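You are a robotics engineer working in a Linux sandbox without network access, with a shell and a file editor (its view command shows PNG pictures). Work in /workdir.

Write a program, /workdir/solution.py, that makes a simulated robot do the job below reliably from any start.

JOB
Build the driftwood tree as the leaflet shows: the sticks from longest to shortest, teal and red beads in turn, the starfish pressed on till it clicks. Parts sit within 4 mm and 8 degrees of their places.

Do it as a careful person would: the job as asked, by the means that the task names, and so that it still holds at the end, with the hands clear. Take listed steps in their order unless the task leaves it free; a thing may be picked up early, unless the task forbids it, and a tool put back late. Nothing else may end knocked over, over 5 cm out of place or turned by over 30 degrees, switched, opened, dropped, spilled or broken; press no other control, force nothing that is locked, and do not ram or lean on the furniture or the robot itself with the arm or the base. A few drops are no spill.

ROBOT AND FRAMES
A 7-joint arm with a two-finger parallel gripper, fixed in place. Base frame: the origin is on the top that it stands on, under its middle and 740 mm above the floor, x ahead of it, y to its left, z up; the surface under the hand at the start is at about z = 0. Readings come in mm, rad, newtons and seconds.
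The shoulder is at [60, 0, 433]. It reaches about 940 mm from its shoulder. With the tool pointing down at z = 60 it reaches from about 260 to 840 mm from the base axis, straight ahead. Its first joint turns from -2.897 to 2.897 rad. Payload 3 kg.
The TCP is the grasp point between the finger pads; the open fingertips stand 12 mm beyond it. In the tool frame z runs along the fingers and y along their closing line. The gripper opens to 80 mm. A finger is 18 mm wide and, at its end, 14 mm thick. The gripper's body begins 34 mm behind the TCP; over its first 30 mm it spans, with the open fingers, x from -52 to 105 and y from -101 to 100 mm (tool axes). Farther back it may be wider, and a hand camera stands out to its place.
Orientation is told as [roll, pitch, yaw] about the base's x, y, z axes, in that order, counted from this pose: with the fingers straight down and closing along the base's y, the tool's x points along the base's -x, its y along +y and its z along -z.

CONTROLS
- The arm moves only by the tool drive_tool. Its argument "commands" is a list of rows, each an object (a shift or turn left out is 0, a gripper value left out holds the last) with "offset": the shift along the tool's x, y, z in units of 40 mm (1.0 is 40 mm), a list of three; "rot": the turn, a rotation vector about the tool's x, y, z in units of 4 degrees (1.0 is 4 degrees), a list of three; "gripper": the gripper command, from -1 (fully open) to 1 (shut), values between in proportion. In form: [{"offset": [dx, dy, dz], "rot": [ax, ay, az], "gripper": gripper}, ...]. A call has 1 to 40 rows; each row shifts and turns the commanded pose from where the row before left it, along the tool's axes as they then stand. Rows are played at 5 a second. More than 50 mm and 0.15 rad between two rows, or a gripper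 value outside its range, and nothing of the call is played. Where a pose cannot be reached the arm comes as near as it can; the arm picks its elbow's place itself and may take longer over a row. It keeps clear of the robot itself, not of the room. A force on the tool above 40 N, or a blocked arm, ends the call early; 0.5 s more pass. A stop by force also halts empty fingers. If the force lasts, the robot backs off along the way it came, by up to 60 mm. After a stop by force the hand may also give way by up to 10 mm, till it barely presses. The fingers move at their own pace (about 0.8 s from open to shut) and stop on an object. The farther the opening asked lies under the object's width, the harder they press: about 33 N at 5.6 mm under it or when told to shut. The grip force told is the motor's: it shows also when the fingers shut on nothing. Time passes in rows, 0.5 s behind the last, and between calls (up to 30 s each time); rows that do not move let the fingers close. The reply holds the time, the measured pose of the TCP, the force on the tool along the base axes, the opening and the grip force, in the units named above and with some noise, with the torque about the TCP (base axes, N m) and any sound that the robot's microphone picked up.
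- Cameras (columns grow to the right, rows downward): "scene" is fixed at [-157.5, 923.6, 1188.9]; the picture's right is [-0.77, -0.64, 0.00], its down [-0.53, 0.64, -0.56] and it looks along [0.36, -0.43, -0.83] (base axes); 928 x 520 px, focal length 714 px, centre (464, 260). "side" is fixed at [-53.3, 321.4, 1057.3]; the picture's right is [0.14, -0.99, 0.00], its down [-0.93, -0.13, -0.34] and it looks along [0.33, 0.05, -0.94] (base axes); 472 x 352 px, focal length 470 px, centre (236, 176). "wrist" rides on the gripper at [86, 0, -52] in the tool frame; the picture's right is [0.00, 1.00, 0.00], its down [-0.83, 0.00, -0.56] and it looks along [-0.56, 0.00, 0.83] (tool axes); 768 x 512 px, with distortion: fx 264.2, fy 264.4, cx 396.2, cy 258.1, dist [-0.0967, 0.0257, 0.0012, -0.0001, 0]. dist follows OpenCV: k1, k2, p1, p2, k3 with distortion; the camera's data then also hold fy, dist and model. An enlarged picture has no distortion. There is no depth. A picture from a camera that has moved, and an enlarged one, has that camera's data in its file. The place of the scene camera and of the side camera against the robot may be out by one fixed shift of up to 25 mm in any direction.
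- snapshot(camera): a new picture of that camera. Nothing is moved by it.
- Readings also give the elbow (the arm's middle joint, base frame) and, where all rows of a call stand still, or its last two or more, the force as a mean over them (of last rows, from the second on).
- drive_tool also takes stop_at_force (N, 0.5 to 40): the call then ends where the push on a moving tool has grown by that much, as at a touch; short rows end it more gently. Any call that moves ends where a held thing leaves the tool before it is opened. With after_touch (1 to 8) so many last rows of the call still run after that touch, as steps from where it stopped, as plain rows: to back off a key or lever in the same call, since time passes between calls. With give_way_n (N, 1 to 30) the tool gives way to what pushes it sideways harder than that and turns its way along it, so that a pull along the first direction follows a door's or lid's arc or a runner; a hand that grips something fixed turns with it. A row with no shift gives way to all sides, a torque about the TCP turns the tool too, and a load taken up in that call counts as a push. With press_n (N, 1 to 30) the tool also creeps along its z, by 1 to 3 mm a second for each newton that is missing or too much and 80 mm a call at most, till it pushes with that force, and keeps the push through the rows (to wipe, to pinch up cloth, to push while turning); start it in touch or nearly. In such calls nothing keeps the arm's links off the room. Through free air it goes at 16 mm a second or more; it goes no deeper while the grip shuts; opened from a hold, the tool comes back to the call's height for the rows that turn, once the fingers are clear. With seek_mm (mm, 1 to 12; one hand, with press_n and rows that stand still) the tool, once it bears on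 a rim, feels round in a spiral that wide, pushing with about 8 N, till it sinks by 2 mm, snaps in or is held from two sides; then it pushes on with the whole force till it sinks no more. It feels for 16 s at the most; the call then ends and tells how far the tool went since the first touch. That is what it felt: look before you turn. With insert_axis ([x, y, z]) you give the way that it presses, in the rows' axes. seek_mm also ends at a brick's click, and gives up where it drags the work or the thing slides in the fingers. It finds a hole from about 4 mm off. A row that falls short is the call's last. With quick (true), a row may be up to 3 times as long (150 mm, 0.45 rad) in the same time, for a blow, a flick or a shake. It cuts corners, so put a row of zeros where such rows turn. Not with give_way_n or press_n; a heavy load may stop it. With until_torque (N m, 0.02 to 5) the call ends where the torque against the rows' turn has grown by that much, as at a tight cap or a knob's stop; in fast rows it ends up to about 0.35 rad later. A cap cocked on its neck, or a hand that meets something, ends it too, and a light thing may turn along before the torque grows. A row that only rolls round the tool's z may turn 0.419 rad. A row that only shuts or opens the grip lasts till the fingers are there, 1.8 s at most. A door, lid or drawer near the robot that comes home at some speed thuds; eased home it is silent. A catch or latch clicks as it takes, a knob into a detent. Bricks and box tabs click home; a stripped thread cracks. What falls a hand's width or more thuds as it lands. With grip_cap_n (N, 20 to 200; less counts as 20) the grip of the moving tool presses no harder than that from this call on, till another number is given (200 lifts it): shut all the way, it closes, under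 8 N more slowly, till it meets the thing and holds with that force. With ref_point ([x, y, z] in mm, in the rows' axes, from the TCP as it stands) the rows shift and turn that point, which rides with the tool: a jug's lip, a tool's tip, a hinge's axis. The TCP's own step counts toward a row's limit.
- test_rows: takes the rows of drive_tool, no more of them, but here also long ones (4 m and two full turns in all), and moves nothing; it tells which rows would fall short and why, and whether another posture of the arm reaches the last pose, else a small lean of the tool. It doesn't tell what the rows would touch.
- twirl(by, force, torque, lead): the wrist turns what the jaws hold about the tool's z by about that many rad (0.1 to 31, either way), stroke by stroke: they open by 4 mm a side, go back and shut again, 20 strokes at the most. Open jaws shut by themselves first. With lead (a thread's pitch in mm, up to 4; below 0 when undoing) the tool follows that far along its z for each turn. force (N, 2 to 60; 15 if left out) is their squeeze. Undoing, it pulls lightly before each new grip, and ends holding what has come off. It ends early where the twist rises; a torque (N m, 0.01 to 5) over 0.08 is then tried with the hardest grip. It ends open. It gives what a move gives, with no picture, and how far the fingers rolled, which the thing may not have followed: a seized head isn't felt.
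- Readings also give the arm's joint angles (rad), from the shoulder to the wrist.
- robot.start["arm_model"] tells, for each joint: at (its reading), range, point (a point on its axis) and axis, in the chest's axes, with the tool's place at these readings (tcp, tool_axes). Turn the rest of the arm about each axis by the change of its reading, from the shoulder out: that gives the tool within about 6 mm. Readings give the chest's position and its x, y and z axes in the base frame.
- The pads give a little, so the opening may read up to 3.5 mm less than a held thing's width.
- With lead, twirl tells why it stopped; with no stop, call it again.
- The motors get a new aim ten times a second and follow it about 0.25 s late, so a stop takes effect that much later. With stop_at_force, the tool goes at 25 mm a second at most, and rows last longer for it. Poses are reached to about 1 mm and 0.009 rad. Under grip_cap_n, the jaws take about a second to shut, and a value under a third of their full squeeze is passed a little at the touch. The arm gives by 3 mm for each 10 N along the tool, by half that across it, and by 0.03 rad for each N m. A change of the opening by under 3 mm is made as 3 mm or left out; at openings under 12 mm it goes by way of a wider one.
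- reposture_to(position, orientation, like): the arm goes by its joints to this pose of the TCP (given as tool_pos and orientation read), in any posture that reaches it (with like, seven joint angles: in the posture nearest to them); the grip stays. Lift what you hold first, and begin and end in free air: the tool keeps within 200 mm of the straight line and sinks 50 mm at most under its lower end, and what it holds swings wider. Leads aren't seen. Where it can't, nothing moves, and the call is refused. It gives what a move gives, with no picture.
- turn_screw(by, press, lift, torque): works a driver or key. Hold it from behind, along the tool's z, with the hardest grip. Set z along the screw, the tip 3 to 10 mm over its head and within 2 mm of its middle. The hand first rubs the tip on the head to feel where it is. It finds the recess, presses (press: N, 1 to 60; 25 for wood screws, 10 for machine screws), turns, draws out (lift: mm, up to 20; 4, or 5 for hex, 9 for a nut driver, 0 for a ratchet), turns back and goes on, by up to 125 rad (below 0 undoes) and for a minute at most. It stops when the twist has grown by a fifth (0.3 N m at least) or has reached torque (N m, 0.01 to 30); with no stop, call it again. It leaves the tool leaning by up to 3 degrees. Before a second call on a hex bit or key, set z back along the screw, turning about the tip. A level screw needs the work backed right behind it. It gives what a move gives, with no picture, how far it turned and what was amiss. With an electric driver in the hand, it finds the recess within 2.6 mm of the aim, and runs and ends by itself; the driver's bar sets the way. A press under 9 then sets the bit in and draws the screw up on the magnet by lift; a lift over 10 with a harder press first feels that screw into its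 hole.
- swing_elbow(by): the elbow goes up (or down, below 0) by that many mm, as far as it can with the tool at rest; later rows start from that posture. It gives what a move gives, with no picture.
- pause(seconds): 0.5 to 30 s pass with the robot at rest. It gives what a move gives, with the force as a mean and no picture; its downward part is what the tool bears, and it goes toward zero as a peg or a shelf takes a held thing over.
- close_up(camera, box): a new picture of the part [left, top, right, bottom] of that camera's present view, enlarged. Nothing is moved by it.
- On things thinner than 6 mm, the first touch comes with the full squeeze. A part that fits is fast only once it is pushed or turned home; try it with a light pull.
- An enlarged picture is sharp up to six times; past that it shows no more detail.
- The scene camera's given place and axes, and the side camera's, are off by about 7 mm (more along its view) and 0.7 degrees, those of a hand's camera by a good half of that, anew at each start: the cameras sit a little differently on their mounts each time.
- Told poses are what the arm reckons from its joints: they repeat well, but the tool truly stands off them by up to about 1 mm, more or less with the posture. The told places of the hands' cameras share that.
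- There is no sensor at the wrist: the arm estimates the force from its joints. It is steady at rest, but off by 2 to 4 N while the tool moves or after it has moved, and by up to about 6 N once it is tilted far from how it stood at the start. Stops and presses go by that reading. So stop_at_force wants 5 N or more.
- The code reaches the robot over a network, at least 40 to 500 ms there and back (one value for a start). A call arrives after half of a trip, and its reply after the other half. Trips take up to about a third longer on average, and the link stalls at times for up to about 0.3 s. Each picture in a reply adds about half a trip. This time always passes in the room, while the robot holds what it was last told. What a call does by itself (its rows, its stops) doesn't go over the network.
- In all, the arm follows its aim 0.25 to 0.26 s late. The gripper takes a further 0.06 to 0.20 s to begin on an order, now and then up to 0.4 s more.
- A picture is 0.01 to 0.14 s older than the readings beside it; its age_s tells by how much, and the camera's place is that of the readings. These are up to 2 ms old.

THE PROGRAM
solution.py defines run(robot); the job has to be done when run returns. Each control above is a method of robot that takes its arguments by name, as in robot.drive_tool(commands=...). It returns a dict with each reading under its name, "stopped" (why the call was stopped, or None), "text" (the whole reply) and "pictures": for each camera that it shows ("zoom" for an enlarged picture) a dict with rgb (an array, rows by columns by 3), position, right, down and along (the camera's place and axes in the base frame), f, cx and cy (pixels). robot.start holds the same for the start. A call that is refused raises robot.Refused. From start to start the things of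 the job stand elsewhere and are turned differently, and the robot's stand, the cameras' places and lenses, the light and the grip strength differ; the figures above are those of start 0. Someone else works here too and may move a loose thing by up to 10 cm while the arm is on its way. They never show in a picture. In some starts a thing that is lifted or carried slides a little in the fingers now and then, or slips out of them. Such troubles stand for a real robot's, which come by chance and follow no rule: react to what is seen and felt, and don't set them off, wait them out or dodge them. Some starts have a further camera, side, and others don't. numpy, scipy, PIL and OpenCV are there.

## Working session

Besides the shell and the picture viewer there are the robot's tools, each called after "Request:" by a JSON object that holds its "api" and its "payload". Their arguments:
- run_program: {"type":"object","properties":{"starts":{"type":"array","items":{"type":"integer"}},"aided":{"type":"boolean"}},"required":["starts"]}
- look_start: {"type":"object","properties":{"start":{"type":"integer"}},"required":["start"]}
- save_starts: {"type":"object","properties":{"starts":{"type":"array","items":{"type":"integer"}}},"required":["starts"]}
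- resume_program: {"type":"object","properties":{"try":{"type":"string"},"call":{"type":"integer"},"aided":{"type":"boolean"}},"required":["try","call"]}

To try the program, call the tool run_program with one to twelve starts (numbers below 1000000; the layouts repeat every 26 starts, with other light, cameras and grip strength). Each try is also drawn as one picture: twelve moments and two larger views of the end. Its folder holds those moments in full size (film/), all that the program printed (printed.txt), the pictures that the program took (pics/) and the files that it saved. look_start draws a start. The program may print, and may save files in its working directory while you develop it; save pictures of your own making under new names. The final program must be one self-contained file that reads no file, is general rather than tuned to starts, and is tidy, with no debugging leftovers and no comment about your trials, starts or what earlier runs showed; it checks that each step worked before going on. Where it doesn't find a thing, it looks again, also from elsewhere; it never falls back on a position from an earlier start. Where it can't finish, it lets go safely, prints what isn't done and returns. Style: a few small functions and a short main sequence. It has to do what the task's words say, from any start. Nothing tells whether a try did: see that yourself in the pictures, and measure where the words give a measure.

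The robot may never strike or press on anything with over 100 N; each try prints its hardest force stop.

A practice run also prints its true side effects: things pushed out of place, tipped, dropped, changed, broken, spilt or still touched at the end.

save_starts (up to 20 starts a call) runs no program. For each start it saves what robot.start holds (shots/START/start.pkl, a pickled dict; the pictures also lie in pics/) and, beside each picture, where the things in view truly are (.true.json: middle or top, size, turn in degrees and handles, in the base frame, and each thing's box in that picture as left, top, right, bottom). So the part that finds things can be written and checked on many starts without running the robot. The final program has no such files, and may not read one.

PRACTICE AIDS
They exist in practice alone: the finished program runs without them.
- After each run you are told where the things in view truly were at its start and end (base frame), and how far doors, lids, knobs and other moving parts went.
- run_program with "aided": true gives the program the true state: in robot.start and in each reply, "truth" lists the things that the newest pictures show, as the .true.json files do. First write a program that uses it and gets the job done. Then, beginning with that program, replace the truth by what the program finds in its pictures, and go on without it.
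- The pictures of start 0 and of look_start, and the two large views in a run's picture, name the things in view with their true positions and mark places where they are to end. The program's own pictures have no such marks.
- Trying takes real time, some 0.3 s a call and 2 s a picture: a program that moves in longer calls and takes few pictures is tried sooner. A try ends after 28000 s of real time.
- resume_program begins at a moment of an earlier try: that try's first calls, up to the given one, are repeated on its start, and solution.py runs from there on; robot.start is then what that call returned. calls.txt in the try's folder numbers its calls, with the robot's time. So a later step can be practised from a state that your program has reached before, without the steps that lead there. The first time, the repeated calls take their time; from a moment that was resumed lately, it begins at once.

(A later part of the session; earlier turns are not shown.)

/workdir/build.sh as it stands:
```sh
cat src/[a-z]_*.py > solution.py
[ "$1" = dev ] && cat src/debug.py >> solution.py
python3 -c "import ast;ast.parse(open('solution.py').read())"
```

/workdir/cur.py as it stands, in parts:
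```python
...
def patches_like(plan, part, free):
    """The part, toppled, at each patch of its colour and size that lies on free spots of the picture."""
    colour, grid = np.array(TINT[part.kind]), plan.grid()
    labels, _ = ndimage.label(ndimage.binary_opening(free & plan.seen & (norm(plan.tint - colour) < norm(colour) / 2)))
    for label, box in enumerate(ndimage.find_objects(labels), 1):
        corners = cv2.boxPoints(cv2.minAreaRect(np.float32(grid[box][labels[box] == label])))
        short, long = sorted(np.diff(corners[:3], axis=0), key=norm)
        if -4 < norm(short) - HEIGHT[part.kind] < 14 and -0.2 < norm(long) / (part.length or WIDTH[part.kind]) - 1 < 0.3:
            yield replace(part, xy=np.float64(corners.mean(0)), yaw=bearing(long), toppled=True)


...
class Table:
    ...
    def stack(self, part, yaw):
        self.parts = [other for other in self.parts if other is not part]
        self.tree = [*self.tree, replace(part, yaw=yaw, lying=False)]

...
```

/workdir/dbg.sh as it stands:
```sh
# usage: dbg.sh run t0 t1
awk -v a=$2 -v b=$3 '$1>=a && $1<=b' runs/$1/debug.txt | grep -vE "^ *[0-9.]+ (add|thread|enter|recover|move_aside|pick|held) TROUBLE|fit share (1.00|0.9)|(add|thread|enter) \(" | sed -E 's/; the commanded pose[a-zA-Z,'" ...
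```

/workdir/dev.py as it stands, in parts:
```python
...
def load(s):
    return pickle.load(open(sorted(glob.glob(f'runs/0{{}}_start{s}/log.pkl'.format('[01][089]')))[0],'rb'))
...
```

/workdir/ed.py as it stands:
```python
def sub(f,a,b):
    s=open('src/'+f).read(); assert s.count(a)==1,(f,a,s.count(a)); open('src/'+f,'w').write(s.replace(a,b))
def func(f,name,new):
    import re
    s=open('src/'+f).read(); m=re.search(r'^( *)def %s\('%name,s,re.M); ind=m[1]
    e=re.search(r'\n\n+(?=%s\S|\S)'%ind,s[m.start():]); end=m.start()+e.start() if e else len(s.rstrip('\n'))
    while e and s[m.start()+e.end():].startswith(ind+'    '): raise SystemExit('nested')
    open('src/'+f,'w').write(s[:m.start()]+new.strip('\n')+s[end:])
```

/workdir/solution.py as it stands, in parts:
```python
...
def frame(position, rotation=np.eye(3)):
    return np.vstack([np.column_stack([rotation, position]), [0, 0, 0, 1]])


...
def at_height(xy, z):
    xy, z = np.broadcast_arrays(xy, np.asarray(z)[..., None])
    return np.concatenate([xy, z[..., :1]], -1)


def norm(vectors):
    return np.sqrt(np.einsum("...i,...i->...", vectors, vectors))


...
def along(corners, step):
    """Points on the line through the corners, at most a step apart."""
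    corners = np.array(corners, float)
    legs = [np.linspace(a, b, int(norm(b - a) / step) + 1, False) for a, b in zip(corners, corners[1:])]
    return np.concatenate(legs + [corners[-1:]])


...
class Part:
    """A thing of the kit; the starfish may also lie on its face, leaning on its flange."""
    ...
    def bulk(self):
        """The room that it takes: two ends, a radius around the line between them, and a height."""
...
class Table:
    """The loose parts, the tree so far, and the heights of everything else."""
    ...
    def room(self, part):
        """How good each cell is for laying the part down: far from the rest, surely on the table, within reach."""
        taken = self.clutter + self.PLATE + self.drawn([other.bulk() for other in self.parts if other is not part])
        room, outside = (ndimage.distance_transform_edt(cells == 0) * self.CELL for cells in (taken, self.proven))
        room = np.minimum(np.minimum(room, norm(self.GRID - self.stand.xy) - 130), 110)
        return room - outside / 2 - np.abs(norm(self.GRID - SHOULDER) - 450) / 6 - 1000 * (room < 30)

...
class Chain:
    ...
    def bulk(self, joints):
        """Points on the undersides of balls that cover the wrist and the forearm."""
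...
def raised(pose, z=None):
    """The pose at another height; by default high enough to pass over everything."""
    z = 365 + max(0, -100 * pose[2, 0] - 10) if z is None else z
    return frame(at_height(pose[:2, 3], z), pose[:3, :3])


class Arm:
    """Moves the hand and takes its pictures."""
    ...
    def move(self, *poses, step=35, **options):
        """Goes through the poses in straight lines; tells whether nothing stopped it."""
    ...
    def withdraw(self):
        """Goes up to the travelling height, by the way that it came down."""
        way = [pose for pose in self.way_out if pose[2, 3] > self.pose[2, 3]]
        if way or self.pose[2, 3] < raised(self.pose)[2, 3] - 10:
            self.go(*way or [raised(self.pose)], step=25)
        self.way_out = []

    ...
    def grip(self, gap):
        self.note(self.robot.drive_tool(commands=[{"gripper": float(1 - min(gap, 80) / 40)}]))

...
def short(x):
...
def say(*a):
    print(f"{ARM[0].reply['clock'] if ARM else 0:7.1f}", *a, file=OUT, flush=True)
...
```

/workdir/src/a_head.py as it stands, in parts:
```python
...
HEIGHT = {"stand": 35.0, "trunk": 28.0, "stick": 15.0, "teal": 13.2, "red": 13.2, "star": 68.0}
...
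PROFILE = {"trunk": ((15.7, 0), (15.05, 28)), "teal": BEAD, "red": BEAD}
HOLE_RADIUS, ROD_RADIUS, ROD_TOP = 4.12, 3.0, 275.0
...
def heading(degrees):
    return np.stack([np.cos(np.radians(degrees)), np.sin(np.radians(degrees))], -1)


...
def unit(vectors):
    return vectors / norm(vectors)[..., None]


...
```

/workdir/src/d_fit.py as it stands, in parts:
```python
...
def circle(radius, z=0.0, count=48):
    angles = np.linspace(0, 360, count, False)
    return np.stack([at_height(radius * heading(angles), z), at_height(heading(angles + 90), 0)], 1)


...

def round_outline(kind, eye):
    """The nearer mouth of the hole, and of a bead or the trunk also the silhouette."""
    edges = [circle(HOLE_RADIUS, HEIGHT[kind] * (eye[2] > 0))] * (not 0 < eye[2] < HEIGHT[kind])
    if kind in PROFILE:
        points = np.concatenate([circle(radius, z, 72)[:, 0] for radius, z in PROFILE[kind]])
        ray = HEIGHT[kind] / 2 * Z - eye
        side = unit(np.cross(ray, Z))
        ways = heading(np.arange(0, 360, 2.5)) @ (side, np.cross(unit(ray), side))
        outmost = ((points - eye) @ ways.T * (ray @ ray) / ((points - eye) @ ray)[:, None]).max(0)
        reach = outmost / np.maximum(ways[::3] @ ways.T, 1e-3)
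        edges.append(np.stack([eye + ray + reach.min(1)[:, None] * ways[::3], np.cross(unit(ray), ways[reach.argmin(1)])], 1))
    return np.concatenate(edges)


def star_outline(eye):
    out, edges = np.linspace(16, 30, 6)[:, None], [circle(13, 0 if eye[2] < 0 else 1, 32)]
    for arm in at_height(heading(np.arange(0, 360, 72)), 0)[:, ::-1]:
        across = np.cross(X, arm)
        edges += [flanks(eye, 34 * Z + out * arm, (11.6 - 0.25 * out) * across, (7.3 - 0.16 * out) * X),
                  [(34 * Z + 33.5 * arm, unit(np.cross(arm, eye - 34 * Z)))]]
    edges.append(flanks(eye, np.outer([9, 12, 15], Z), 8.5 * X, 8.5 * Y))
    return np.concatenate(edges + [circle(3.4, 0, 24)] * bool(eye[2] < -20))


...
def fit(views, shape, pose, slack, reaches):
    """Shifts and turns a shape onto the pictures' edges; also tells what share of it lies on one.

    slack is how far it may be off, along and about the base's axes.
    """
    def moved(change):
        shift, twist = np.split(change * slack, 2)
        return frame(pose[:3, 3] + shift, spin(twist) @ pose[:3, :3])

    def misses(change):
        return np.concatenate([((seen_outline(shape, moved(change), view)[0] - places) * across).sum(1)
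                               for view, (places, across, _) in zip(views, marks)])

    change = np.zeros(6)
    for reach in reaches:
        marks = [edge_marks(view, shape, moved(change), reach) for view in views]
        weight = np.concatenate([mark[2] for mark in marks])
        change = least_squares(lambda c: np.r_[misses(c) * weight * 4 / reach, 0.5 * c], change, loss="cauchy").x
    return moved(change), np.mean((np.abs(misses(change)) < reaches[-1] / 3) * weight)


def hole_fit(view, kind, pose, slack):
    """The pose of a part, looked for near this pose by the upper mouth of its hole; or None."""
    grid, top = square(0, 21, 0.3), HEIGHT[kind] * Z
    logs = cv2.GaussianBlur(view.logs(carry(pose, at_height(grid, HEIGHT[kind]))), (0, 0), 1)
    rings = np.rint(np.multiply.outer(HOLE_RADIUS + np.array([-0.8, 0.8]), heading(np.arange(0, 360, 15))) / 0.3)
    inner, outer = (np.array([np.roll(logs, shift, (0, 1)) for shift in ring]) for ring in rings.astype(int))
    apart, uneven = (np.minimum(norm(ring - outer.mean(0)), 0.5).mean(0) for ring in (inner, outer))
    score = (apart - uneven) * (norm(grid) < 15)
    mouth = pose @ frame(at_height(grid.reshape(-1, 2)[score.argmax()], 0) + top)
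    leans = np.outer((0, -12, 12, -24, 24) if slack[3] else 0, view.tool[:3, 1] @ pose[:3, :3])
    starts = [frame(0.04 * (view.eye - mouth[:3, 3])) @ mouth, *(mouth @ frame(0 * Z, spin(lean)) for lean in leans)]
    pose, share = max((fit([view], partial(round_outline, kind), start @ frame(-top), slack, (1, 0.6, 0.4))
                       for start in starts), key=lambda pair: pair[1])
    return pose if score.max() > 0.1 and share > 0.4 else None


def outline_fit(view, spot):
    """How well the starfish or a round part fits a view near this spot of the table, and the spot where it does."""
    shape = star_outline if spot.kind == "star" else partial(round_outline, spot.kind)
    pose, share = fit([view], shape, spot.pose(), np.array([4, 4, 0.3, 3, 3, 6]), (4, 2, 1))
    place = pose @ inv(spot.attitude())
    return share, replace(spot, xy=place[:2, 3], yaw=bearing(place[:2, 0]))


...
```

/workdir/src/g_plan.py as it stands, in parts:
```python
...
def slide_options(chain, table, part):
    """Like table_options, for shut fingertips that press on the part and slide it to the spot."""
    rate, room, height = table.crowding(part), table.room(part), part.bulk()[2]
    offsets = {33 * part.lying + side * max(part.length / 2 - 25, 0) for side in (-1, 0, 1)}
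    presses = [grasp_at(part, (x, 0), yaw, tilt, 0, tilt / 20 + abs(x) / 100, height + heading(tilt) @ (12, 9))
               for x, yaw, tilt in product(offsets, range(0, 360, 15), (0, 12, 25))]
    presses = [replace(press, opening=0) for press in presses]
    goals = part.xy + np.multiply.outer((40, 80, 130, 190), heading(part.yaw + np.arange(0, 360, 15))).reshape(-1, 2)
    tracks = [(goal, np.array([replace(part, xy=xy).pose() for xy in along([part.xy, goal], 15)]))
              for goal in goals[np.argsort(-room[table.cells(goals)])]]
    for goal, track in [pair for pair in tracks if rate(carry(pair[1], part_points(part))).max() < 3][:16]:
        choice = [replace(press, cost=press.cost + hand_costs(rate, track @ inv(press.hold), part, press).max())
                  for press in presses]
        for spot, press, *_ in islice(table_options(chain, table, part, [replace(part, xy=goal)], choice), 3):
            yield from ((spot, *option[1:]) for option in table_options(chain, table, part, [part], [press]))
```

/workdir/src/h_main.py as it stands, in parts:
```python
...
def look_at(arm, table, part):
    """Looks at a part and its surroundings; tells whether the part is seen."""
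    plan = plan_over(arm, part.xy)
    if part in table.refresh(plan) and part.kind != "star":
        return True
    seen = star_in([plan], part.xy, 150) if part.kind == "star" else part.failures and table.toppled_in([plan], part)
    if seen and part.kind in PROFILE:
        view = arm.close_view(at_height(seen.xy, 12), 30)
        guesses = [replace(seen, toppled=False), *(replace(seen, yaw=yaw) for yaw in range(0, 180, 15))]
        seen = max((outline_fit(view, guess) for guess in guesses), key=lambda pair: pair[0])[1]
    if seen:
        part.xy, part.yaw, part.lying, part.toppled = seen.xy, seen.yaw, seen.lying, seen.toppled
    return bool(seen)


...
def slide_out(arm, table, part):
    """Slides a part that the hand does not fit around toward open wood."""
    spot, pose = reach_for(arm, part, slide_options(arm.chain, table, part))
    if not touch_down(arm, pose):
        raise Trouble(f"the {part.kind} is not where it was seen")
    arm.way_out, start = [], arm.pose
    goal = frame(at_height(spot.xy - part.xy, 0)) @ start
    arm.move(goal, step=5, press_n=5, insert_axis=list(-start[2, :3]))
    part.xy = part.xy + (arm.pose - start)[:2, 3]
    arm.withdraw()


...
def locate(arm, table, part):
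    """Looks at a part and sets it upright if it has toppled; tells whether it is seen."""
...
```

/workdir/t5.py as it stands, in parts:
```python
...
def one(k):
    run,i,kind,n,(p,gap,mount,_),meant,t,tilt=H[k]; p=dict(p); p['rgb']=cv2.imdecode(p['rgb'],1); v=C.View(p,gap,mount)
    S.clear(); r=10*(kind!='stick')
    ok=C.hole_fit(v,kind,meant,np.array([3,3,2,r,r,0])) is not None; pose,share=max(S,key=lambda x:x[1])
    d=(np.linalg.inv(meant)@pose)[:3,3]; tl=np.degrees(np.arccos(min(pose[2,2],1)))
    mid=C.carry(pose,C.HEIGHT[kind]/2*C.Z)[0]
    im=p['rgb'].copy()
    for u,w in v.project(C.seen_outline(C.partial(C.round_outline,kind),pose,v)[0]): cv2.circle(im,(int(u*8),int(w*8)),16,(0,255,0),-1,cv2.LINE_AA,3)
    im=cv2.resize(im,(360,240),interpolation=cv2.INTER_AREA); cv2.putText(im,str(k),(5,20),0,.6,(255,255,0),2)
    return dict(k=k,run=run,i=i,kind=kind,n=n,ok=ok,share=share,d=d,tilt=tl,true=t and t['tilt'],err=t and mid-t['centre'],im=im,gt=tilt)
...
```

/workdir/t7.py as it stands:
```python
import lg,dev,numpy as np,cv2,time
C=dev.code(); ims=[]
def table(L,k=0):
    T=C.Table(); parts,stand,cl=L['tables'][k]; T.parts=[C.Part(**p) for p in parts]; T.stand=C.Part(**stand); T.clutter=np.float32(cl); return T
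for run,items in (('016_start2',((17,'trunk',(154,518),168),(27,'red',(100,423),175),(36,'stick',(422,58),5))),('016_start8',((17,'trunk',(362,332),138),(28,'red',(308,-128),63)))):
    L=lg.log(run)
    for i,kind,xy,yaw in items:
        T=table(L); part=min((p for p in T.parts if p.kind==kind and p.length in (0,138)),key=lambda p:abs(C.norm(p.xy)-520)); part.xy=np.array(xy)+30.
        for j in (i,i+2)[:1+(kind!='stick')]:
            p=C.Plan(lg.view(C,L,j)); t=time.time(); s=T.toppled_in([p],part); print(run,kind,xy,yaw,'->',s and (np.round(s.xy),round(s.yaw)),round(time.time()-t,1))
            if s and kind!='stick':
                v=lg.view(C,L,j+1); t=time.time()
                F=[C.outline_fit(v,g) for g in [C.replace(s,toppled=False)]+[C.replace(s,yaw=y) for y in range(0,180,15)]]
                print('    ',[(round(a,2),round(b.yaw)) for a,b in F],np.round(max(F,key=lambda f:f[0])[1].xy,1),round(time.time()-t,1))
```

```bash
cd /workdir; python3 - <<'E'
from ed import *
sub('d_fit.py','edges = [circle(HOLE_RADIUS, HEIGHT[kind] * (eye[2] > 0))] * (not 0 < eye[2] < HEIGHT[kind])','edges = [circle(HOLE_RADIUS, HEIGHT[kind] * (eye[2] > 0))]')
sub('d_fit.py','return np.concatenate(edges + [circle(3.4, 0, 24)] * bool(eye[2] < -20))','return np.concatenate([*edges, circle(3.4 if eye[2] < -20 else 13, 0, 24)])')
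E
python3 t7.py 2>&1 | sed 's/np.float64//g'; time python3 t5.py
```

```text
016_start2 trunk (154, 518) 168 -> (array([153., 519.]), -18) 0.1
     [((0.16), -21), ((0.6), -11), ((0.35), -3), ((0.15), 31), ((0.16), 50), ((0.27), 72), ((0.55), 78), ((0.26), 85), ((0.2), 100), ((0.13), 111), ((0.18), 152), ((0.65), 168), ((0.69), 168)] [154.6 519.2] 4.9
016_start2 trunk (154, 518) 168 -> (array([154., 518.]), -27) 0.1
     [((0.18), -23), ((0.62), -11), ((0.18), 1), ((0.12), 36), ((0.22), 49), ((0.41), 73), ((0.73), 79), ((0.67), 80), ((0.19), 98), ((0.21), 116), ((0.19), 146), ((0.32), 164), ((0.77), 169)] [154.6 519.8] 3.9
016_start2 red (100, 423) 175 -> (array([102., 422.]), 0) 0.1
     [((0.22), -1), ((0.84), -5), ((0.83), -4), ((0.66), -4), ((0.24), 42), ((0.2), 74), ((0.25), 84), ((0.27), 88), ((0.32), 92), ((0.22), 118), ((0.23), 152), ((0.81), 175), ((0.86), 175)] [100.8 423. ] 5.1
016_start2 red (100, 423) 175 -> (array([101., 423.]), 0) 0.1
     [((0.2), 0), ((0.85), -5), ((0.88), -5), ((0.77), -5), ((0.25), 36), ((0.31), 61), ((0.3), 66), ((0.28), 90), ((0.27), 105), ((0.32), 113), ((0.54), 173), ((0.82), 175), ((0.6), 170)] [101.2 423.4] 5.2
016_start2 stick (422, 58) 5 -> (array([424.,  60.]), 7) 0.1
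016_start8 trunk (362, 332) 138 -> (array([361., 333.]), -45) 0.1
     [((0.15), -42), ((0.15), 4), ((0.19), 23), ((0.31), 42), ((0.68), 47), ((0.28), 56), ((0.15), 64), ((0.22), 91), ((0.21), 105), ((0.65), 136), ((0.68), 137), ((0.68), 138), ((0.2), 154)] [361.8 330.9] 3.7
016_start8 trunk (362, 332) 138 -> (array([361., 333.]), -45) 0.1
     [((0.2), -50), ((0.21), 0), ((0.24), 22), ((0.24), 41), ((0.37), 47), ((0.28), 55), ((0.23), 66), ((0.21), 89), ((0.2), 110), ((0.57), 137), ((0.73), 138), ((0.71), 138), ((0.24), 149)] [362.5 333.1] 3.5
016_start8 red (308, -128) 63 -> (array([ 309., -129.]), 63) 0.1
     [((0.23), 64), ((0.31), 2), ((0.32), 42), ((0.45), 54), ((0.64), 61), ((0.61), 63), ((0.74), 64), ((0.66), 65), ((0.52), 66), ((0.29), 127), ((0.3), 138), ((0.31), 157), ((0.35), 175)] [ 308.7 -127.5] 5.7
016_start8 red (308, -128) 63 -> (array([ 310., -129.]), 90) 0.1
     [((0.29), 90), ((0.3), 31), ((0.42), 42), ((0.46), 47), ((0.52), 50), ((0.52), 63), ((0.64), 65), ((0.52), 76), ((0.36), 81), ((0.28), 109), ((0.25), 130), ((0.28), 152), ((0.29), -175)] [ 309.  -127.7] 10.4
trunk 14 share [0.62 0.62 0.69] d med [-0.2  -0.22  0.02] mad [0.21 0.09 0.28] tilt [0.3 0.4] err [-0.5 -0.4 -0.4] [0.4 0.6 0.5]
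teal 51 share [0.54 0.56 0.65] d med [-0.41 -0.06  0.5 ] mad [0.82 0.2  0.75] tilt [1.2 8.6] err [-0.8 -0.3  0.8] [0.4 0.5 0.5]
red 25 share [0.5  0.51 0.64] d med [-0.13 -0.26  0.86] mad [0.46 0.37 0.42] tilt [1.  1.7] err [-0.7 -0.5  0.3] [0.4 0.8 0.7]
stick 72 share [0.73 0.86 0.99] d med [-0.17 -0.15 -0.01] mad [0.47 0.29 0.55] tilt [0.3 0.4] err [-0.7 -0.3 -0.3] [0.5 0.5 0.6]
6 013_start0 45 stick 0 35.0 True 0.93 [-0.8 -0.4 -2.7] 0 None None
7 013_start0 48 stick 1 35.0 True 0.87 [-1.9 -0.4 -3.2] 0 None None
56 013_start3 62 teal 0 42.0 True 0.58 [-2.4  0.  -1.2] 10 None None
57 013_start3 65 teal 1 42.0 True 0.63 [-2.8 -0.7 -0.7] 9 None None
58 013_start3 66 teal 2 42.0 True 0.58 [-2.7  0.1 -1.2] 10 None None
59 013_start3 67 teal 3 42.0 True 0.6 [-3.1  0.2  0.2] 9 None None
60 013_start3 68 teal 4 42.0 True 0.59 [-2.8 -0.1 -1.1] 9 None None
61 013_start3 69 teal 5 42.0 True 0.6 [-4.   0.1 -0.2] 5 None None
62 013_start3 70 teal 6 42.0 True 0.6 [-4.7 -0.1  0. ] 1 None None
90 013_start6 72 teal 0 42.0 True 0.6 [-0.7  0.1 -1. ] 13 None None
91 013_start6 75 teal 1 42.0 True 0.61 [-0.7 -0.1 -1. ] 13 None None
92 013_start6 76 teal 2 42.0 True 0.58 [-1.5 -0.3  0.5] 5 None None
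102 015_start0 39 teal 1 42.0 True 0.68 [ 3.1 -0.1 -0.1] 19 19 [-0.3 -0.4  1.5]
103 015_start0 40 teal 2 42.0 True 0.65 [ 3.2  0.2 -0.6] 19 19 [-0.8  0.3  0.2]
104 015_start0 41 teal 3 42.0 True 0.63 [ 3.4  0.2 -0.3] 18 18 [-0.6  0.1  0.2]
105 015_start0 45 teal 0 42.0 True 0.68 [-3.2  0.2  1.9] 7 6 [-0.9 -0.   1.5]
108 015_start0 56 stick 0 35.0 True 0.89 [-2.2 -0.7 -4.5] 0 4 [-0.5 -0.4 -1.1]
109 015_start0 59 stick 1 35.0 True 0.98 [-2.1 -0.1 -4.7] 1 4 [-0.2 -0.4 -0.8]
110 015_start0 60 stick 2 35.0 True 0.98 [-2.1 -0.5 -4.5] 1 3 [-0.1 -1.3 -0.6]
115 015_start0 78 teal 0 42.0 True 0.66 [ 0.4  0.2 -1.2] 13 13 [ 0.  -0.1  0.6]
116 015_start0 82 teal 0 42.0 True 0.67 [-2.7  0.3  1.6] 2 2 [-1.1  0.2  0.7]
117 015_start0 85 teal 1 42.0 True 0.68 [-2.9  0.6  1.8] 2 2 [-1.  -0.   1.2]
real	5m27.947s
user	10m34.304s
sys	0m0.762s
```

```bash
cd /workdir; python3 - <<'E'
from ed import *
func('d_fit.py','round_outline','''
SKIN = {kind: np.concatenate([circle(*ring)[:, 0] for ring in rings]) for kind, rings in PROFILE.items()}


def silhouette(kind, eye):
    """The edge of a bead or of the trunk against its background."""
    ray, rays = HEIGHT[kind] / 2 * Z - eye, SKIN[kind] - eye
    side = unit(np.cross(ray, Z))
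    ways = heading(np.arange(0, 360, 2.5)) @ (side, np.cross(unit(ray), side))
    outmost = (rays * (ray @ ray / (rays @ ray))[:, None] @ ways.T).max(0)
    reach = outmost / np.maximum(ways[::3] @ ways.T, 1e-3)
    return np.stack([eye + ray + reach.min(1)[:, None] * ways[::3], np.cross(unit(ray), ways[reach.argmin(1)])], 1)


def upright_outline(kind, eye):
    """The upper mouth of the hole, and of a round part also the silhouette."""
    mouth = circle(HOLE_RADIUS, HEIGHT[kind])
    return np.concatenate([mouth, silhouette(kind, eye)]) if kind in PROFILE else mouth
''')
sub('d_fit.py','fit([view], partial(round_outline, kind)','fit([view], partial(upright_outline, kind)')
sub('d_fit.py','partial(round_outline, spot.kind)','partial(silhouette if spot.toppled else upright_outline, spot.kind)')
sub('d_fit.py','''        change = least_squares(lambda c: np.r_[misses(c) * weight * 4 / reach, 0.5 * c], change, loss="cauchy").x''','''        change = least_squares(lambda c: np.r_[misses(c) * weight * 4 / reach, 0.5 * c], change, loss="cauchy", ftol=1e-3).x''')
E
sed -i 's/C.round_outline/C.upright_outline/' t5.py; python3 t7.py 2>&1 | sed 's/np.float64//g'; time python3 t5.py | head -16
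```

```text
016_start2 trunk (154, 518) 168 -> (array([153., 519.]), -18) 0.1
     [((0.14), -14), ((0.63), -11), ((0.26), -4), ((0.11), 22), ((0.18), 53), ((0.49), 79), ((0.5), 79), ((0.5), 79), ((0.41), 84), ((0.16), 114), ((0.24), 143), ((0.42), 166), ((0.63), 168)] [154.8 519.1] 1.2
016_start2 trunk (154, 518) 168 -> (array([154., 518.]), -27) 0.1
     [((0.18), -24), ((0.67), -11), ((0.25), 3), ((0.16), 25), ((0.16), 57), ((0.51), 80), ((0.62), 80), ((0.62), 80), ((0.45), 81), ((0.17), 115), ((0.17), 144), ((0.59), 167), ((0.65), 169)] [154.7 518.4] 1.4
016_start2 red (100, 423) 175 -> (array([102., 422.]), 0) 0.1
     [((0.16), 0), ((0.79), -5), ((0.79), -5), ((0.66), -4), ((0.44), 6), ((0.31), 36), ((0.21), 75), ((0.26), 85), ((0.28), 112), ((0.4), 133), ((0.41), 171), ((0.81), 175), ((0.79), 175)] [100.9 423. ] 1.4
016_start2 red (100, 423) 175 -> (array([101., 423.]), 0) 0.1
     [((0.2), 2), ((0.87), -5), ((0.85), -5), ((0.76), -5), ((0.4), 5), ((0.35), 31), ((0.2), 45), ((0.21), 90), ((0.26), 109), ((0.34), 160), ((0.76), 175), ((0.86), 175), ((0.86), 175)] [101.  422.9] 1.3
016_start2 stick (422, 58) 5 -> (array([424.,  60.]), 7) 0.1
016_start8 trunk (362, 332) 138 -> (array([361., 333.]), -45) 0.1
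     [((0.16), -40), ((0.18), 1), ((0.2), 25), ((0.56), 48), ((0.56), 48), ((0.56), 48), ((0.21), 57), ((0.19), 87), ((0.2), 111), ((0.49), 136), ((0.5), 137), ((0.51), 138), ((0.25), 151)] [362.2 331. ] 1.3
016_start8 trunk (362, 332) 138 -> (array([361., 333.]), -45) 0.1
     [((0.16), -46), ((0.2), 0), ((0.23), 17), ((0.39), 46), ((0.47), 46), ((0.43), 49), ((0.25), 55), ((0.19), 83), ((0.17), 109), ((0.56), 137), ((0.61), 138), ((0.59), 138), ((0.27), 160)] [362.  332.5] 1.1
016_start8 red (308, -128) 63 -> (array([ 309., -129.]), 63) 0.1
     [((0.26), 63), ((0.39), 40), ((0.4), 52), ((0.83), 63), ((0.84), 63), ((0.8), 63), ((0.8), 64), ((0.86), 63), ((0.69), 64), ((0.27), 86), ((0.31), 152), ((0.25), 177), ((0.32), -174)] [ 308.8 -127.8] 1.8
016_start8 red (308, -128) 63 -> (array([ 310., -129.]), 90) 0.1
     [((0.3), 93), ((0.35), 25), ((0.54), 58), ((0.76), 63), ((0.87), 63), ((0.89), 63), ((0.87), 63), ((0.88), 63), ((0.61), 64), ((0.41), 76), ((0.34), 160), ((0.32), 171), ((0.36), 178)] [ 308.8 -128.2] 1.3
trunk 14 share [0.63 0.63 0.68] d med [-0.21 -0.25  0.09] mad [0.2  0.11 0.29] tilt [0.3 0.4] err [-0.5 -0.4 -0.4] [0.4 0.6 0.5]
teal 51 share [0.53 0.56 0.65] d med [-0.41 -0.07  0.58] mad [0.78 0.17 0.73] tilt [1.2 8.5] err [-0.8 -0.3  0.8] [0.4 0.5 0.5]
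red 25 share [0.49 0.51 0.64] d med [-0.13 -0.2   0.84] mad [0.44 0.38 0.59] tilt [1.  1.9] err [-0.7 -0.5  0.3] [0.4 0.8 0.7]
stick 72 share [0.73 0.86 0.99] d med [-0.17 -0.15 -0.01] mad [0.47 0.29 0.55] tilt [0.3 0.4] err [-0.7 -0.3 -0.3] [0.5 0.5 0.6]
6 013_start0 45 stick 0 35.0 True 0.93 [-0.8 -0.4 -2.7] 0 None None
7 013_start0 48 stick 1 35.0 True 0.87 [-1.9 -0.4 -3.2] 0 None None
56 013_start3 62 teal 0 42.0 True 0.57 [-2.4 -0.  -1.2] 10 None None
57 013_start3 65 teal 1 42.0 True 0.63 [-2.9 -0.6 -0.6] 9 None None
58 013_start3 66 teal 2 42.0 True 0.6 [-2.9  0.1 -0.8] 9 None None
59 013_start3 67 teal 3 42.0 True 0.59 [-3.1 -0.1 -0. ] 8 None None
60 013_start3 68 teal 4 42.0 True 0.59 [-2.9  0.1 -0.9] 8 None None
61 013_start3 69 teal 5 42.0 True 0.6 [-4.1  0.1 -0.1] 5 None None
62 013_start3 70 teal 6 42.0 True 0.59 [-4.7 -0.1  0. ] 1 None None
90 013_start6 72 teal 0 42.0 True 0.58 [-0.8  0.1 -0.7] 13 None None
91 013_start6 75 teal 1 42.0 True 0.6 [-0.8 -0.1 -0.7] 12 None None
92 013_start6 76 teal 2 42.0 True 0.58 [-1.5 -0.3  0.6] 5 None None
real	0m48.607s
user	1m32.744s
sys	0m0.612s
```

```bash
cd /workdir; python3 - <<'E'
from ed import *
sub('h_main.py','for yaw in range(0, 180, 15))]','for yaw in range(0, 360, 15))]')
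E
tail -3 runs/016_start2/calls.txt; cat > src/x_resume.txt <<'E'

def _run(robot):
    L = pickle.load(open("/workdir/runs/016_start2/log.pkl", "rb"))
    class R:
        start = {**L["start"], **robot.snapshot(camera="wrist")}
        def __getattr__(self, n): return getattr(robot, n)
    R.start["arm_model"] = L["start"]["arm_model"]
    arm, table = Arm(R()), Table()
    arm.mount = L["views"][-1][2]
    parts, stand, cl = L["tables"][0]
    table.parts, table.stand, table.clutter = [Part(**p) for p in parts], Part(**stand), np.float32(cl)
    table.proven[:] = 1
    for p in table.parts:
        if p.kind == "trunk": p.xy, p.failures = np.array([170., 500]), 1; a = p
        if p.kind == "red" and norm(p.xy - (124, 440)) < 20: p.failures = 1; b = p
        if p.length == 138 or p.length and norm(p.xy - (393, -54)) < 20: print(short(p))
        if p.length and norm(p.xy - (393, -54)) < 20: p.failures = 1; c = p
    for p in c, b, a:
        try:
            say("LOCATE", locate(arm, table, p), short(p))
        except Trouble as e:
            say("T", e); arm.withdraw()
    try:
        slide_out(arm, table, c); say("LOCATE", locate(arm, table, c), short(c))
        slide_out(arm, table, b); say("LOCATE", locate(arm, table, b), short(b))
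    except Trouble as e:
        say("T", e); arm.withdraw()
E
sh build.sh dev; cat src/x_resume.txt >> solution.py
```

```text
164 348.7 s reposture_to
165 348.9 s snapshot
166 349.7 s snapshot
```

Request:
{"api": "resume_program", "payload": {"try": "016_start2", "call": 165, "aided": true}}

```text
start 2: the program ran to its end; ended at 482 s after 66 calls; force stops 0; side effects: none; picture: runs/017_start2/film.png
truly, at the start (base frame, mm): stone tree stand middle [297.0, 302.0, 137.0], turned -89.0 degrees; trunk piece middle [319.0, 161.0, 14.0], turned -121.0 degrees; driftwood stick middle [330.0, 470.0, 8.0], turned 4.0 degrees; teal bead middle [429.0, 245.0, 7.0], turned -120.0 degrees; driftwood stick middle [249.0, 20.0, 8.0], turned 2.0 degrees; red bead middle [124.0, 440.0, 7.0], turned -18.0 degrees; driftwood stick middle [254.0, 672.0, 8.0], turned -22.0 degrees; teal bead middle [449.0, 53.0, 7.0], turned -140.0 degrees; driftwood stick middle [320.0, 405.0, 8.0], turned 2.0 degrees; red bead middle [341.0, 69.0, 7.0], turned -42.0 degrees; driftwood stick middle [393.0, -54.0, 8.0], turned -25.0 degrees; teal bead middle [376.0, 193.0, 7.0], turned 62.0 degrees; driftwood stick middle [324.0, 551.0, 8.0], turned 25.0 degrees; red bead middle [173.0, 282.0, 7.0], turned -73.0 degrees; driftwood stick middle [397.0, -221.0, 8.0], turned -55.0 degrees; teal bead middle [124.0, 312.0, 7.0], turned 133.0 degrees
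truly, at the end (base frame, mm): stone tree stand middle [297.0, 302.0, 137.0], turned -89.0 degrees; trunk piece middle [6.0, 380.0, 14.0], turned -14.0 degrees; driftwood stick middle [330.0, 470.0, 8.0], turned 4.0 degrees; teal bead middle [429.0, 245.0, 7.0], turned -120.0 degrees; driftwood stick middle [249.0, 20.0, 8.0], turned 0.0 degrees; red bead middle [44.0, 490.0, 7.0], turned -20.0 degrees; driftwood stick middle [254.0, 672.0, 8.0], turned -22.0 degrees; teal bead middle [453.0, 92.0, 7.0], turned -121.0 degrees; driftwood stick middle [320.0, 405.0, 8.0], turned 2.0 degrees; red bead middle [341.0, 69.0, 7.0], turned -42.0 degrees; driftwood stick middle [424.0, 37.0, 8.0], turned -1.0 degrees; teal bead middle [376.0, 193.0, 7.0], turned 62.0 degrees; driftwood stick middle [324.0, 551.0, 8.0], turned 25.0 degrees; red bead middle [173.0, 282.0, 7.0], turned -73.0 degrees; driftwood stick middle [397.0, -221.0, 8.0], turned -55.0 degrees; teal bead middle [124.0, 312.0, 7.0], turned 133.0 degrees
<stick138 [394.2 -54.1] -21>
on rod 0 top [] fan errors [] tilt 0
```

```bash
cd /workdir; grep -v "fit share" runs/017_start2/debug.txt | cut -c1-200
```

```text
  357.6 look_at (<stick138 [423.1  58.4] 6 toppled>) -> True [0.8s, view 0]
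  365.2 first_reachable () -> (<stick138 [423.1  58.4] 6 toppled>, <grasp at [-0.  16.  35.5] rv [90.  0.  0.] w 67.0>, (<pose [426.   30.6  29. ] [1. 0.]>)) [0.1s, view 0]
  372.1 set_upright (<stick138 [423.1  58.4] 6 toppled>) -> None [0.1s, view 0]
  379.9 look_at (<stick138 [425.2  37.9] -177>) -> True [0.6s, view 1]
  379.9 LOCATE True <stick138 [425.2  37.9] -177>
  387.3 look_at (<red [101.7 433.2] 174 toppled>) -> True [3.6s, view 3]
  394.7 first_reachable () -> (<red [101.7 433.2] 354 toppled>, <grasp at [-0.   6.8  6.6] rv [ 94.2  94.2 -49. ] w 22.0>, (<pose [101.7 433.2  16.8] [-1. 35.]>)) [0.1s, view 3]
  398.9 measured (<red [101.7 433.2] 354 toppled>) -> <red [101.2 432.7] -6 toppled> [0.1s, view 4]
  405.1    joints [-0.02  0.    0.01 -0.   -0.02  0.    0.01]
  410.1 pick (<red [101.7 433.2] 174 toppled>) -> True [0.3s, view 4]
  417.2 first_reachable () -> (<red [ 44. 492.] 272>, <grasp at [-0.   0.  16.7] rv [  0.  -29.7   0. ] w 19.8>, (<pose [ 44.  492.   16.7] [180. -30.]>)) [0.2s, view 4]
  424.0    reply stopped in row 8: the force on the tool changed by as much as was asked; the commanded pose now lies on the row's line, as far along as the tool got None [43.6, 491.7, 15.6] [0.0, 0.2
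  424.0 touch_down () -> True [0.0s, view 4]
  429.2 put_down () -> None [0.5s, view 4]
  429.2 set_upright (<red [ 44. 492.] 272>) -> None [0.8s, view 4]
  434.0 look_at (<red [ 44.3 490. ] 0>) -> True [0.6s, view 5]
  434.0 LOCATE True <red [ 44.3 490. ] 0>
  436.4 look_at (<trunk [157.8 536.7] -11 toppled>) -> True [3.1s, view 7]
  443.4 first_reachable () -> (<trunk [157.8 536.7] -11 toppled>, <grasp at [ 0.   2.3 14. ] rv [ 94.2  94.2 -49. ] w 31.0>, (<pose [157.8 536.7  16.8] [-0. 35.]>)) [0.1s, view 7]
  447.4 measured (<trunk [157.8 536.7] -11 toppled>) -> <trunk [156.7 536.1] -11 toppled> [0.1s, view 8]
  451.6    joints [ 0.02  0.   -0.02 -0.    0.02  0.   -0.01]
  456.9 pick (<trunk [157.8 536.7] -11 toppled>) -> True [0.3s, view 8]
  464.0 first_reachable () -> (<trunk [  6. 374.] 278>, <grasp at [-0.   0.  16.7] rv [  0.  -30.1   0. ] w 28.5>, (<pose [  6.  374.   16.7] [180. -30.]>)) [0.2s, view 8]
  470.4    reply stopped in row 4: the force on the tool changed by as much as was asked; the commanded pose now lies on the row's line, as far along as the tool got None [6.2, 374.9, 19.5] [-0.4, -0.
  470.4 touch_down () -> True [0.0s, view 8]
  475.7 put_down () -> None [0.5s, view 8]
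  475.7 set_upright (<trunk [  6. 374.] 278>) -> None [0.8s, view 8]
  481.0 look_at (<trunk [  5.9 379.9] 0>) -> True [0.6s, view 9]
  481.0 LOCATE True <trunk [  5.9 379.9] 0>
  481.0 first_reachable () -> None [0.4s, view 9]
  481.0 slide_out TROUBLE the hand cannot get at the stick
  481.0 T the hand cannot get at the stick
```

```bash
cd /workdir; python3 - <<'E'
from ed import *
sub('g_plan.py','along([part.xy, goal], 15)]))','along([part.xy, goal], 15)[1:]]))')
s=open('src/x_resume.txt').read()
s=s[:s.index('    for p in c, b, a:')]+'''    for p in [min(table.parts, key=lambda p: norm(p.xy - xy)) for xy in ((397, -221), (341, 69), (320, 405))] + [table.parts[-1]]:
        try:
            locate(arm, table, p); slide_out(arm, table, p); say("SLID", short(p), arm.reply["text"][-300:]); arm.grip(80); say("LOCATE", locate(arm, table, p), short(p))
        except Trouble as e:
            say("T", e); arm.withdraw()
'''
open('src/x_resume.txt','w').write(s)
E
sh build.sh dev; cat src/x_resume.txt >> solution.py
```

```text
(no output)
```

Request:
{"api": "resume_program", "payload": {"try": "016_start2", "call": 165, "aided": true}}

```text
start 2: the program ran to its end; ended at 474 s after 58 calls; force stops 2, the hardest at 40 N; side effects: none; picture: runs/018_start2/film.png
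truly, at the start (base frame, mm): stone tree stand middle [297.0, 302.0, 137.0], turned -89.0 degrees; trunk piece middle [319.0, 161.0, 14.0], turned -121.0 degrees; driftwood stick middle [330.0, 470.0, 8.0], turned 4.0 degrees; teal bead middle [429.0, 245.0, 7.0], turned -120.0 degrees; driftwood stick middle [249.0, 20.0, 8.0], turned 2.0 degrees; red bead middle [124.0, 440.0, 7.0], turned -18.0 degrees; driftwood stick middle [254.0, 672.0, 8.0], turned -22.0 degrees; teal bead middle [449.0, 53.0, 7.0], turned -140.0 degrees; driftwood stick middle [320.0, 405.0, 8.0], turned 2.0 degrees; red bead middle [341.0, 69.0, 7.0], turned -42.0 degrees; driftwood stick middle [393.0, -54.0, 8.0], turned -25.0 degrees; teal bead middle [376.0, 193.0, 7.0], turned 62.0 degrees; driftwood stick middle [324.0, 551.0, 8.0], turned 25.0 degrees; red bead middle [173.0, 282.0, 7.0], turned -73.0 degrees; driftwood stick middle [397.0, -221.0, 8.0], turned -55.0 degrees; teal bead middle [124.0, 312.0, 7.0], turned 133.0 degrees
truly, at the end (base frame, mm): stone tree stand middle [297.0, 302.0, 137.0], turned -89.0 degrees; trunk piece middle [157.0, 536.0, 14.0], turned 169.0 degrees; driftwood stick middle [330.0, 470.0, 8.0], turned 4.0 degrees; teal bead middle [429.0, 245.0, 7.0], turned -120.0 degrees; driftwood stick middle [249.0, 20.0, 8.0], turned 2.0 degrees; red bead middle [101.0, 433.0, 10.0], turned 174.0 degrees; driftwood stick middle [254.0, 672.0, 8.0], turned -22.0 degrees; teal bead middle [453.0, 92.0, 7.0], turned -121.0 degrees; driftwood stick middle [132.0, 406.0, 8.0], turned 2.0 degrees; red bead middle [342.0, 73.0, 7.0], turned -42.0 degrees; driftwood stick middle [422.0, 58.0, 14.0], turned 5.0 degrees; teal bead middle [376.0, 193.0,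 7.0], turned 62.0 degrees; driftwood stick middle [324.0, 551.0, 8.0], turned 25.0 degrees; red bead middle [173.0, 282.0, 7.0], turned -73.0 degrees; driftwood stick middle [404.0, -218.0, 8.0], turned -55.0 degrees; teal bead middle [124.0, 312.0, 7.0], turned 133.0 degrees
<stick138 [394.2 -54.1] -21>
on rod 0 top [] fan errors [] tilt 0
```

```bash
cd /workdir; grep -v "fit share" runs/018_start2/debug.txt | grep -E "^ +[0-9]" | cut -c1-220
```

```text
  356.2 look_at (<stick78 [ 398.9 -220.6] 129>) -> True [0.6s, view 0]
  361.7 first_reachable () -> (<stick78 [ 429.8 -195.2] 129>, <grasp at [ 0. -0. 27.] rv [  0.   0. 150.] w 0.0>, (<pose [ 398.9 -220.6   27. ] [12.  0.]>)) [0.9s, view 0]
  368.9    reply stopped in row 6: the force on the tool changed by as much as was asked; the commanded pose now lies on the row's line, as far along as the tool got None [399.2, -220.3, 27.3] [-0.1, -0.7, -0.6] 0.0 []
  368.9 touch_down () -> True [0.0s, view 0]
  370.9    reply stopped in row 7: the force on the tool passed its limit at 40 N (the readings are from after the stop); the commanded pose is now the measured one None [419.0, -204.8, 27.5] [-1.2, -0.9, 0.9] 0.0 []
  374.3 slide_out (<stick78 [ 418.7 -205.1] 129>) -> None [0.9s, view 0]
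  374.3 SLID <stick78 [ 418.7 -205.1] 129> p_force: 0.3
  380.2 look_at (<stick78 [ 405.8 -218.1] 129>) -> True [0.6s, view 1]
  380.2 LOCATE True <stick78 [ 405.8 -218.1] 129>
  385.4 look_at (<red [342.   69.8] 0>) -> True [0.7s, view 2]
  390.3 first_reachable () -> (<red [362.  104.4] 0>, <grasp at [-0.   0.  25.2] rv [  0.   0. -15.] w 0.0>, (<pose [342.   69.8  25.2] [1. 0.]>)) [0.6s, view 2]
  397.8    reply stopped in row 6: the force on the tool changed by as much as was asked; the commanded pose now lies on the row's line, as far along as the tool got None [342.3, 69.5, 25.6] [-0.9, -0.3, -1.8] 0.0 []
  397.8 touch_down () -> True [0.0s, view 2]
  399.1    reply stopped in row 4: the force on the tool passed its limit at 40 N (the readings are from after the stop); the commanded pose is now the measured one None [347.1, 76.7, 25.3] [0.1, -0.6, -0.2] 0.0 []
  402.7 slide_out (<red [346.8  77. ] 0>) -> None [0.6s, view 2]
  402.7 SLID <red [346.8  77. ] 0> ip_force: 0.1
  408.9 look_at (<red [343.2  73. ] 0>) -> True [0.5s, view 3]
  408.9 LOCATE True <red [343.2  73. ] 0>
  414.5 look_at (<stick168 [320.5 405.3] -180>) -> True [0.6s, view 4]
  420.2 first_reachable () -> (<stick168 [130.5 404.9] -180>, <grasp at [59.  0. 27.] rv [ 0.  0. 90.] w 0.0>, (<pose [261.5 405.2  27. ] [27.  0.]>)) [2.1s, view 4]
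  427.4    reply stopped in row 6: the force on the tool changed by as much as was asked; the commanded pose now lies on the row's line, as far along as the tool got None [261.5, 405.5, 27.4] [-0.5, -0.4, -0.5] 0.0 []
  427.4 touch_down () -> True [0.0s, view 4]
  439.0 slide_out (<stick168 [131.7 406.5] -180>) -> None [2.2s, view 4]
  439.0 SLID <stick168 [131.7 406.5] -180> force: 33.4
  445.0 look_at (<stick168 [132.7 406.5] -180>) -> True [0.7s, view 5]
  445.0 LOCATE True <stick168 [132.7 406.5] -180>
  453.5 star_in () -> <star [548.8 -45.2] 190 lying> [2.2s, view 6]
  453.5 look_at (<star [548.8 -45.2] 190 lying>) -> True [2.9s, view 6]
  461.9 first_reachable () -> (<star [ 537.4 -174.7] 190 lying>, <grasp at [-30.1  -0.   28.7] rv [ 119.7  -32.1 -102.2] w 0.0>, (<pose [516.3 -51.   38. ] [-14.   0.]>)) [0.5s, view 6]
  469.9 touch_down () -> False [0.0s, view 6]
  469.9 slide_out TROUBLE the star is not where it was seen
  469.9 T the star is not where it was seen
```

```bash
cd /workdir; python3 - <<'E'
from ed import *
sub('g_plan.py','table.room(part), part.bulk()[2]','table.room(part), 14.5 if part.lying else part.bulk()[2]')
sub('h_main.py','''    goal = frame(at_height(spot.xy - part.xy, 0)) @ start
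    arm.move(goal, step=5, press_n=5, insert_axis=list(-start[2, :3]))
''','''    arm.move(raised(start, start[2, 3] - 1), frame(at_height(spot.xy - part.xy, -1)) @ start, step=3, stop_at_force=20)
    say("slid", arm.reply["wrist_force"])
''')
E
sh build.sh dev; cat src/x_resume.txt >> solution.py
```

```text
(no output)
```

Request:
{"api": "resume_program", "payload": {"try": "016_start2", "call": 165, "aided": true}}

```text
start 2: the program ran to its end; ended at 502 s after 65 calls; force stops 2, the hardest at 40 N; side effects: none; picture: runs/019_start2/film.png
truly, at the start (base frame, mm): stone tree stand middle [297.0, 302.0, 137.0], turned -89.0 degrees; trunk piece middle [319.0, 161.0, 14.0], turned -121.0 degrees; driftwood stick middle [330.0, 470.0, 8.0], turned 4.0 degrees; teal bead middle [429.0, 245.0, 7.0], turned -120.0 degrees; driftwood stick middle [249.0, 20.0, 8.0], turned 2.0 degrees; red bead middle [124.0, 440.0, 7.0], turned -18.0 degrees; driftwood stick middle [254.0, 672.0, 8.0], turned -22.0 degrees; teal bead middle [449.0, 53.0, 7.0], turned -140.0 degrees; driftwood stick middle [320.0, 405.0, 8.0], turned 2.0 degrees; red bead middle [341.0, 69.0, 7.0], turned -42.0 degrees; driftwood stick middle [393.0, -54.0, 8.0], turned -25.0 degrees; teal bead middle [376.0, 193.0, 7.0], turned 62.0 degrees; driftwood stick middle [324.0, 551.0, 8.0], turned 25.0 degrees; red bead middle [173.0, 282.0, 7.0], turned -73.0 degrees; driftwood stick middle [397.0, -221.0, 8.0], turned -55.0 degrees; teal bead middle [124.0, 312.0, 7.0], turned 133.0 degrees
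truly, at the end (base frame, mm): stone tree stand middle [297.0, 302.0, 137.0], turned -89.0 degrees; trunk piece middle [157.0, 536.0, 14.0], turned 169.0 degrees; driftwood stick middle [330.0, 470.0, 8.0], turned 4.0 degrees; teal bead middle [429.0, 245.0, 7.0], turned -120.0 degrees; driftwood stick middle [249.0, 20.0, 8.0], turned 2.0 degrees; red bead middle [101.0, 433.0, 10.0], turned 174.0 degrees; driftwood stick middle [254.0, 672.0, 8.0], turned -22.0 degrees; teal bead middle [453.0, 92.0, 7.0], turned -121.0 degrees; driftwood stick middle [132.0, 403.0, 8.0], turned 2.0 degrees; red bead middle [341.0, 70.0, 7.0], turned -41.0 degrees; driftwood stick middle [422.0, 58.0, 14.0], turned 5.0 degrees; teal bead middle [376.0, 193.0, 7.0], turned 62.0 degrees; driftwood stick middle [324.0, 551.0, 8.0], turned 25.0 degrees; red bead middle [173.0, 282.0, 7.0], turned -73.0 degrees; driftwood stick middle [406.0, -210.0, 8.0], turned -55.0 degrees; teal bead middle [124.0, 312.0, 7.0], turned 133.0 degrees
<stick138 [394.2 -54.1] -21>
on rod 0 top [] fan errors [] tilt 0
```

```bash
cd /workdir; grep -v "fit share" runs/019_start2/debug.txt | grep -E "^ +[0-9]" | grep -vE "look_at|SLID|touch_down" | sed -E 's/; the commanded pose[a-zA-Z,'"'"' ]*//' | cut -c1-200
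```

```text
  361.5 first_reachable () -> (<stick78 [ 421.6 -188. ] 129>, <grasp at [ 0. -0. 27.] rv [  0.   0. 150.] w 0.0>, (<pose [ 398.2 -220.5   27. ] [12.  0.]>)) [0.7s, view 0]
  368.7    reply stopped in row 4: the force on the tool changed by as much as was asked[397.7, -220.6, 27.3] [-0.2, -0.5, -0.7] 0.0 []
  371.3    reply stopped in row 11: the force on the tool passed its limit at 40 N (the readings are from after the stop)[411.1, -202.2, 27.5] [-0.5, -1.0, -0.7] 0.0 []
  371.3 slid [-0.5, -1.0, -0.7]
  374.7 slide_out (<stick78 [ 411.6 -202.1] 129>) -> None [0.7s, view 0]
  380.6 LOCATE True <stick78 [ 406.6 -210.2] 130>
  393.7 first_reachable () -> (<red [398.3 126.4] 0>, <grasp at [ 0.   0.  25.2] rv [ 0.  0. 45.] w 0.0>, (<pose [341.8  69.8  25.2] [-59.   0.]>)) [0.6s, view 2]
  401.3    reply stopped in row 6: the force on the tool changed by as much as was asked[342.6, 69.9, 25.3] [0.0, 0.7, -0.8] 0.0 []
  402.6    reply stopped in row 4: the force on the tool passed its limit at 40 N (the readings are from after the stop)[344.3, 71.5, 25.3] [0.6, 0.4, -2.7] 0.0 []
  402.6 slid [0.6, 0.4, -2.7]
  406.9 slide_out (<red [343.5  71.4] 0>) -> None [0.6s, view 2]
  412.3 LOCATE True <red [342.3  69.8] 0>
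  425.6 first_reachable () -> (<stick168 [130.4 404.9] -180>, <grasp at [59.  0. 27.] rv [ 0.  0. 90.] w 0.0>, (<pose [261.4 405.1  27. ] [27.  0.]>)) [1.8s, view 4]
  432.7    reply stopped in row 6: the force on the tool changed by as much as was asked[261.1, 405.5, 27.2] [0.0, -0.5, -0.6] 0.0 []
  446.9 slid [1.3, -0.8, 2.5]
  450.3 slide_out (<stick168 [128.3 404. ] -180>) -> None [1.8s, view 4]
  456.7 LOCATE True <stick168 [132.2 403.7] -180>
  465.3 star_in () -> <star [548.8 -45.2] 190 lying> [3.2s, view 6]
  474.9 first_reachable () -> (<star [ 502.9 -110.8] 190 lying>, <grasp at [-18.7  -0.   30.5] rv [ 119.7  -32.1 -102.2] w 0.0>, (<pose [516.3 -51.   26.5] [-14.   0.]>)) [0.6s, view 6]
  482.9    reply stopped in row 7: the force on the tool changed by as much as was asked[517.0, -50.7, 27.0] [-1.2, -1.0, -0.3] 0.0 []
  489.1 slid [0.3, 0.1, 2.4]
  492.5 slide_out (<star [ 501.7 -111.3] 190 lying>) -> None [0.6s, view 6]
  497.5 star_in () -> <star [ 503.5 -111.9] 190 lying> [3.4s, view 7]
  497.5 LOCATE True <star [ 503.5 -111.9] 190 lying>
```

```bash
cd /workdir; python3 - <<'E'
from ed import *
sub('g_plan.py','offsets = {33 * part.lying + side * max(part.length / 2 - 25, 0) for side in (-1, 0, 1)}','offsets = {33 * part.lying + side * max(part.length / 2 - 17, 0) for side in (-1, 1)}')
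E
sh build.sh dev
```

```text
(no output)
```

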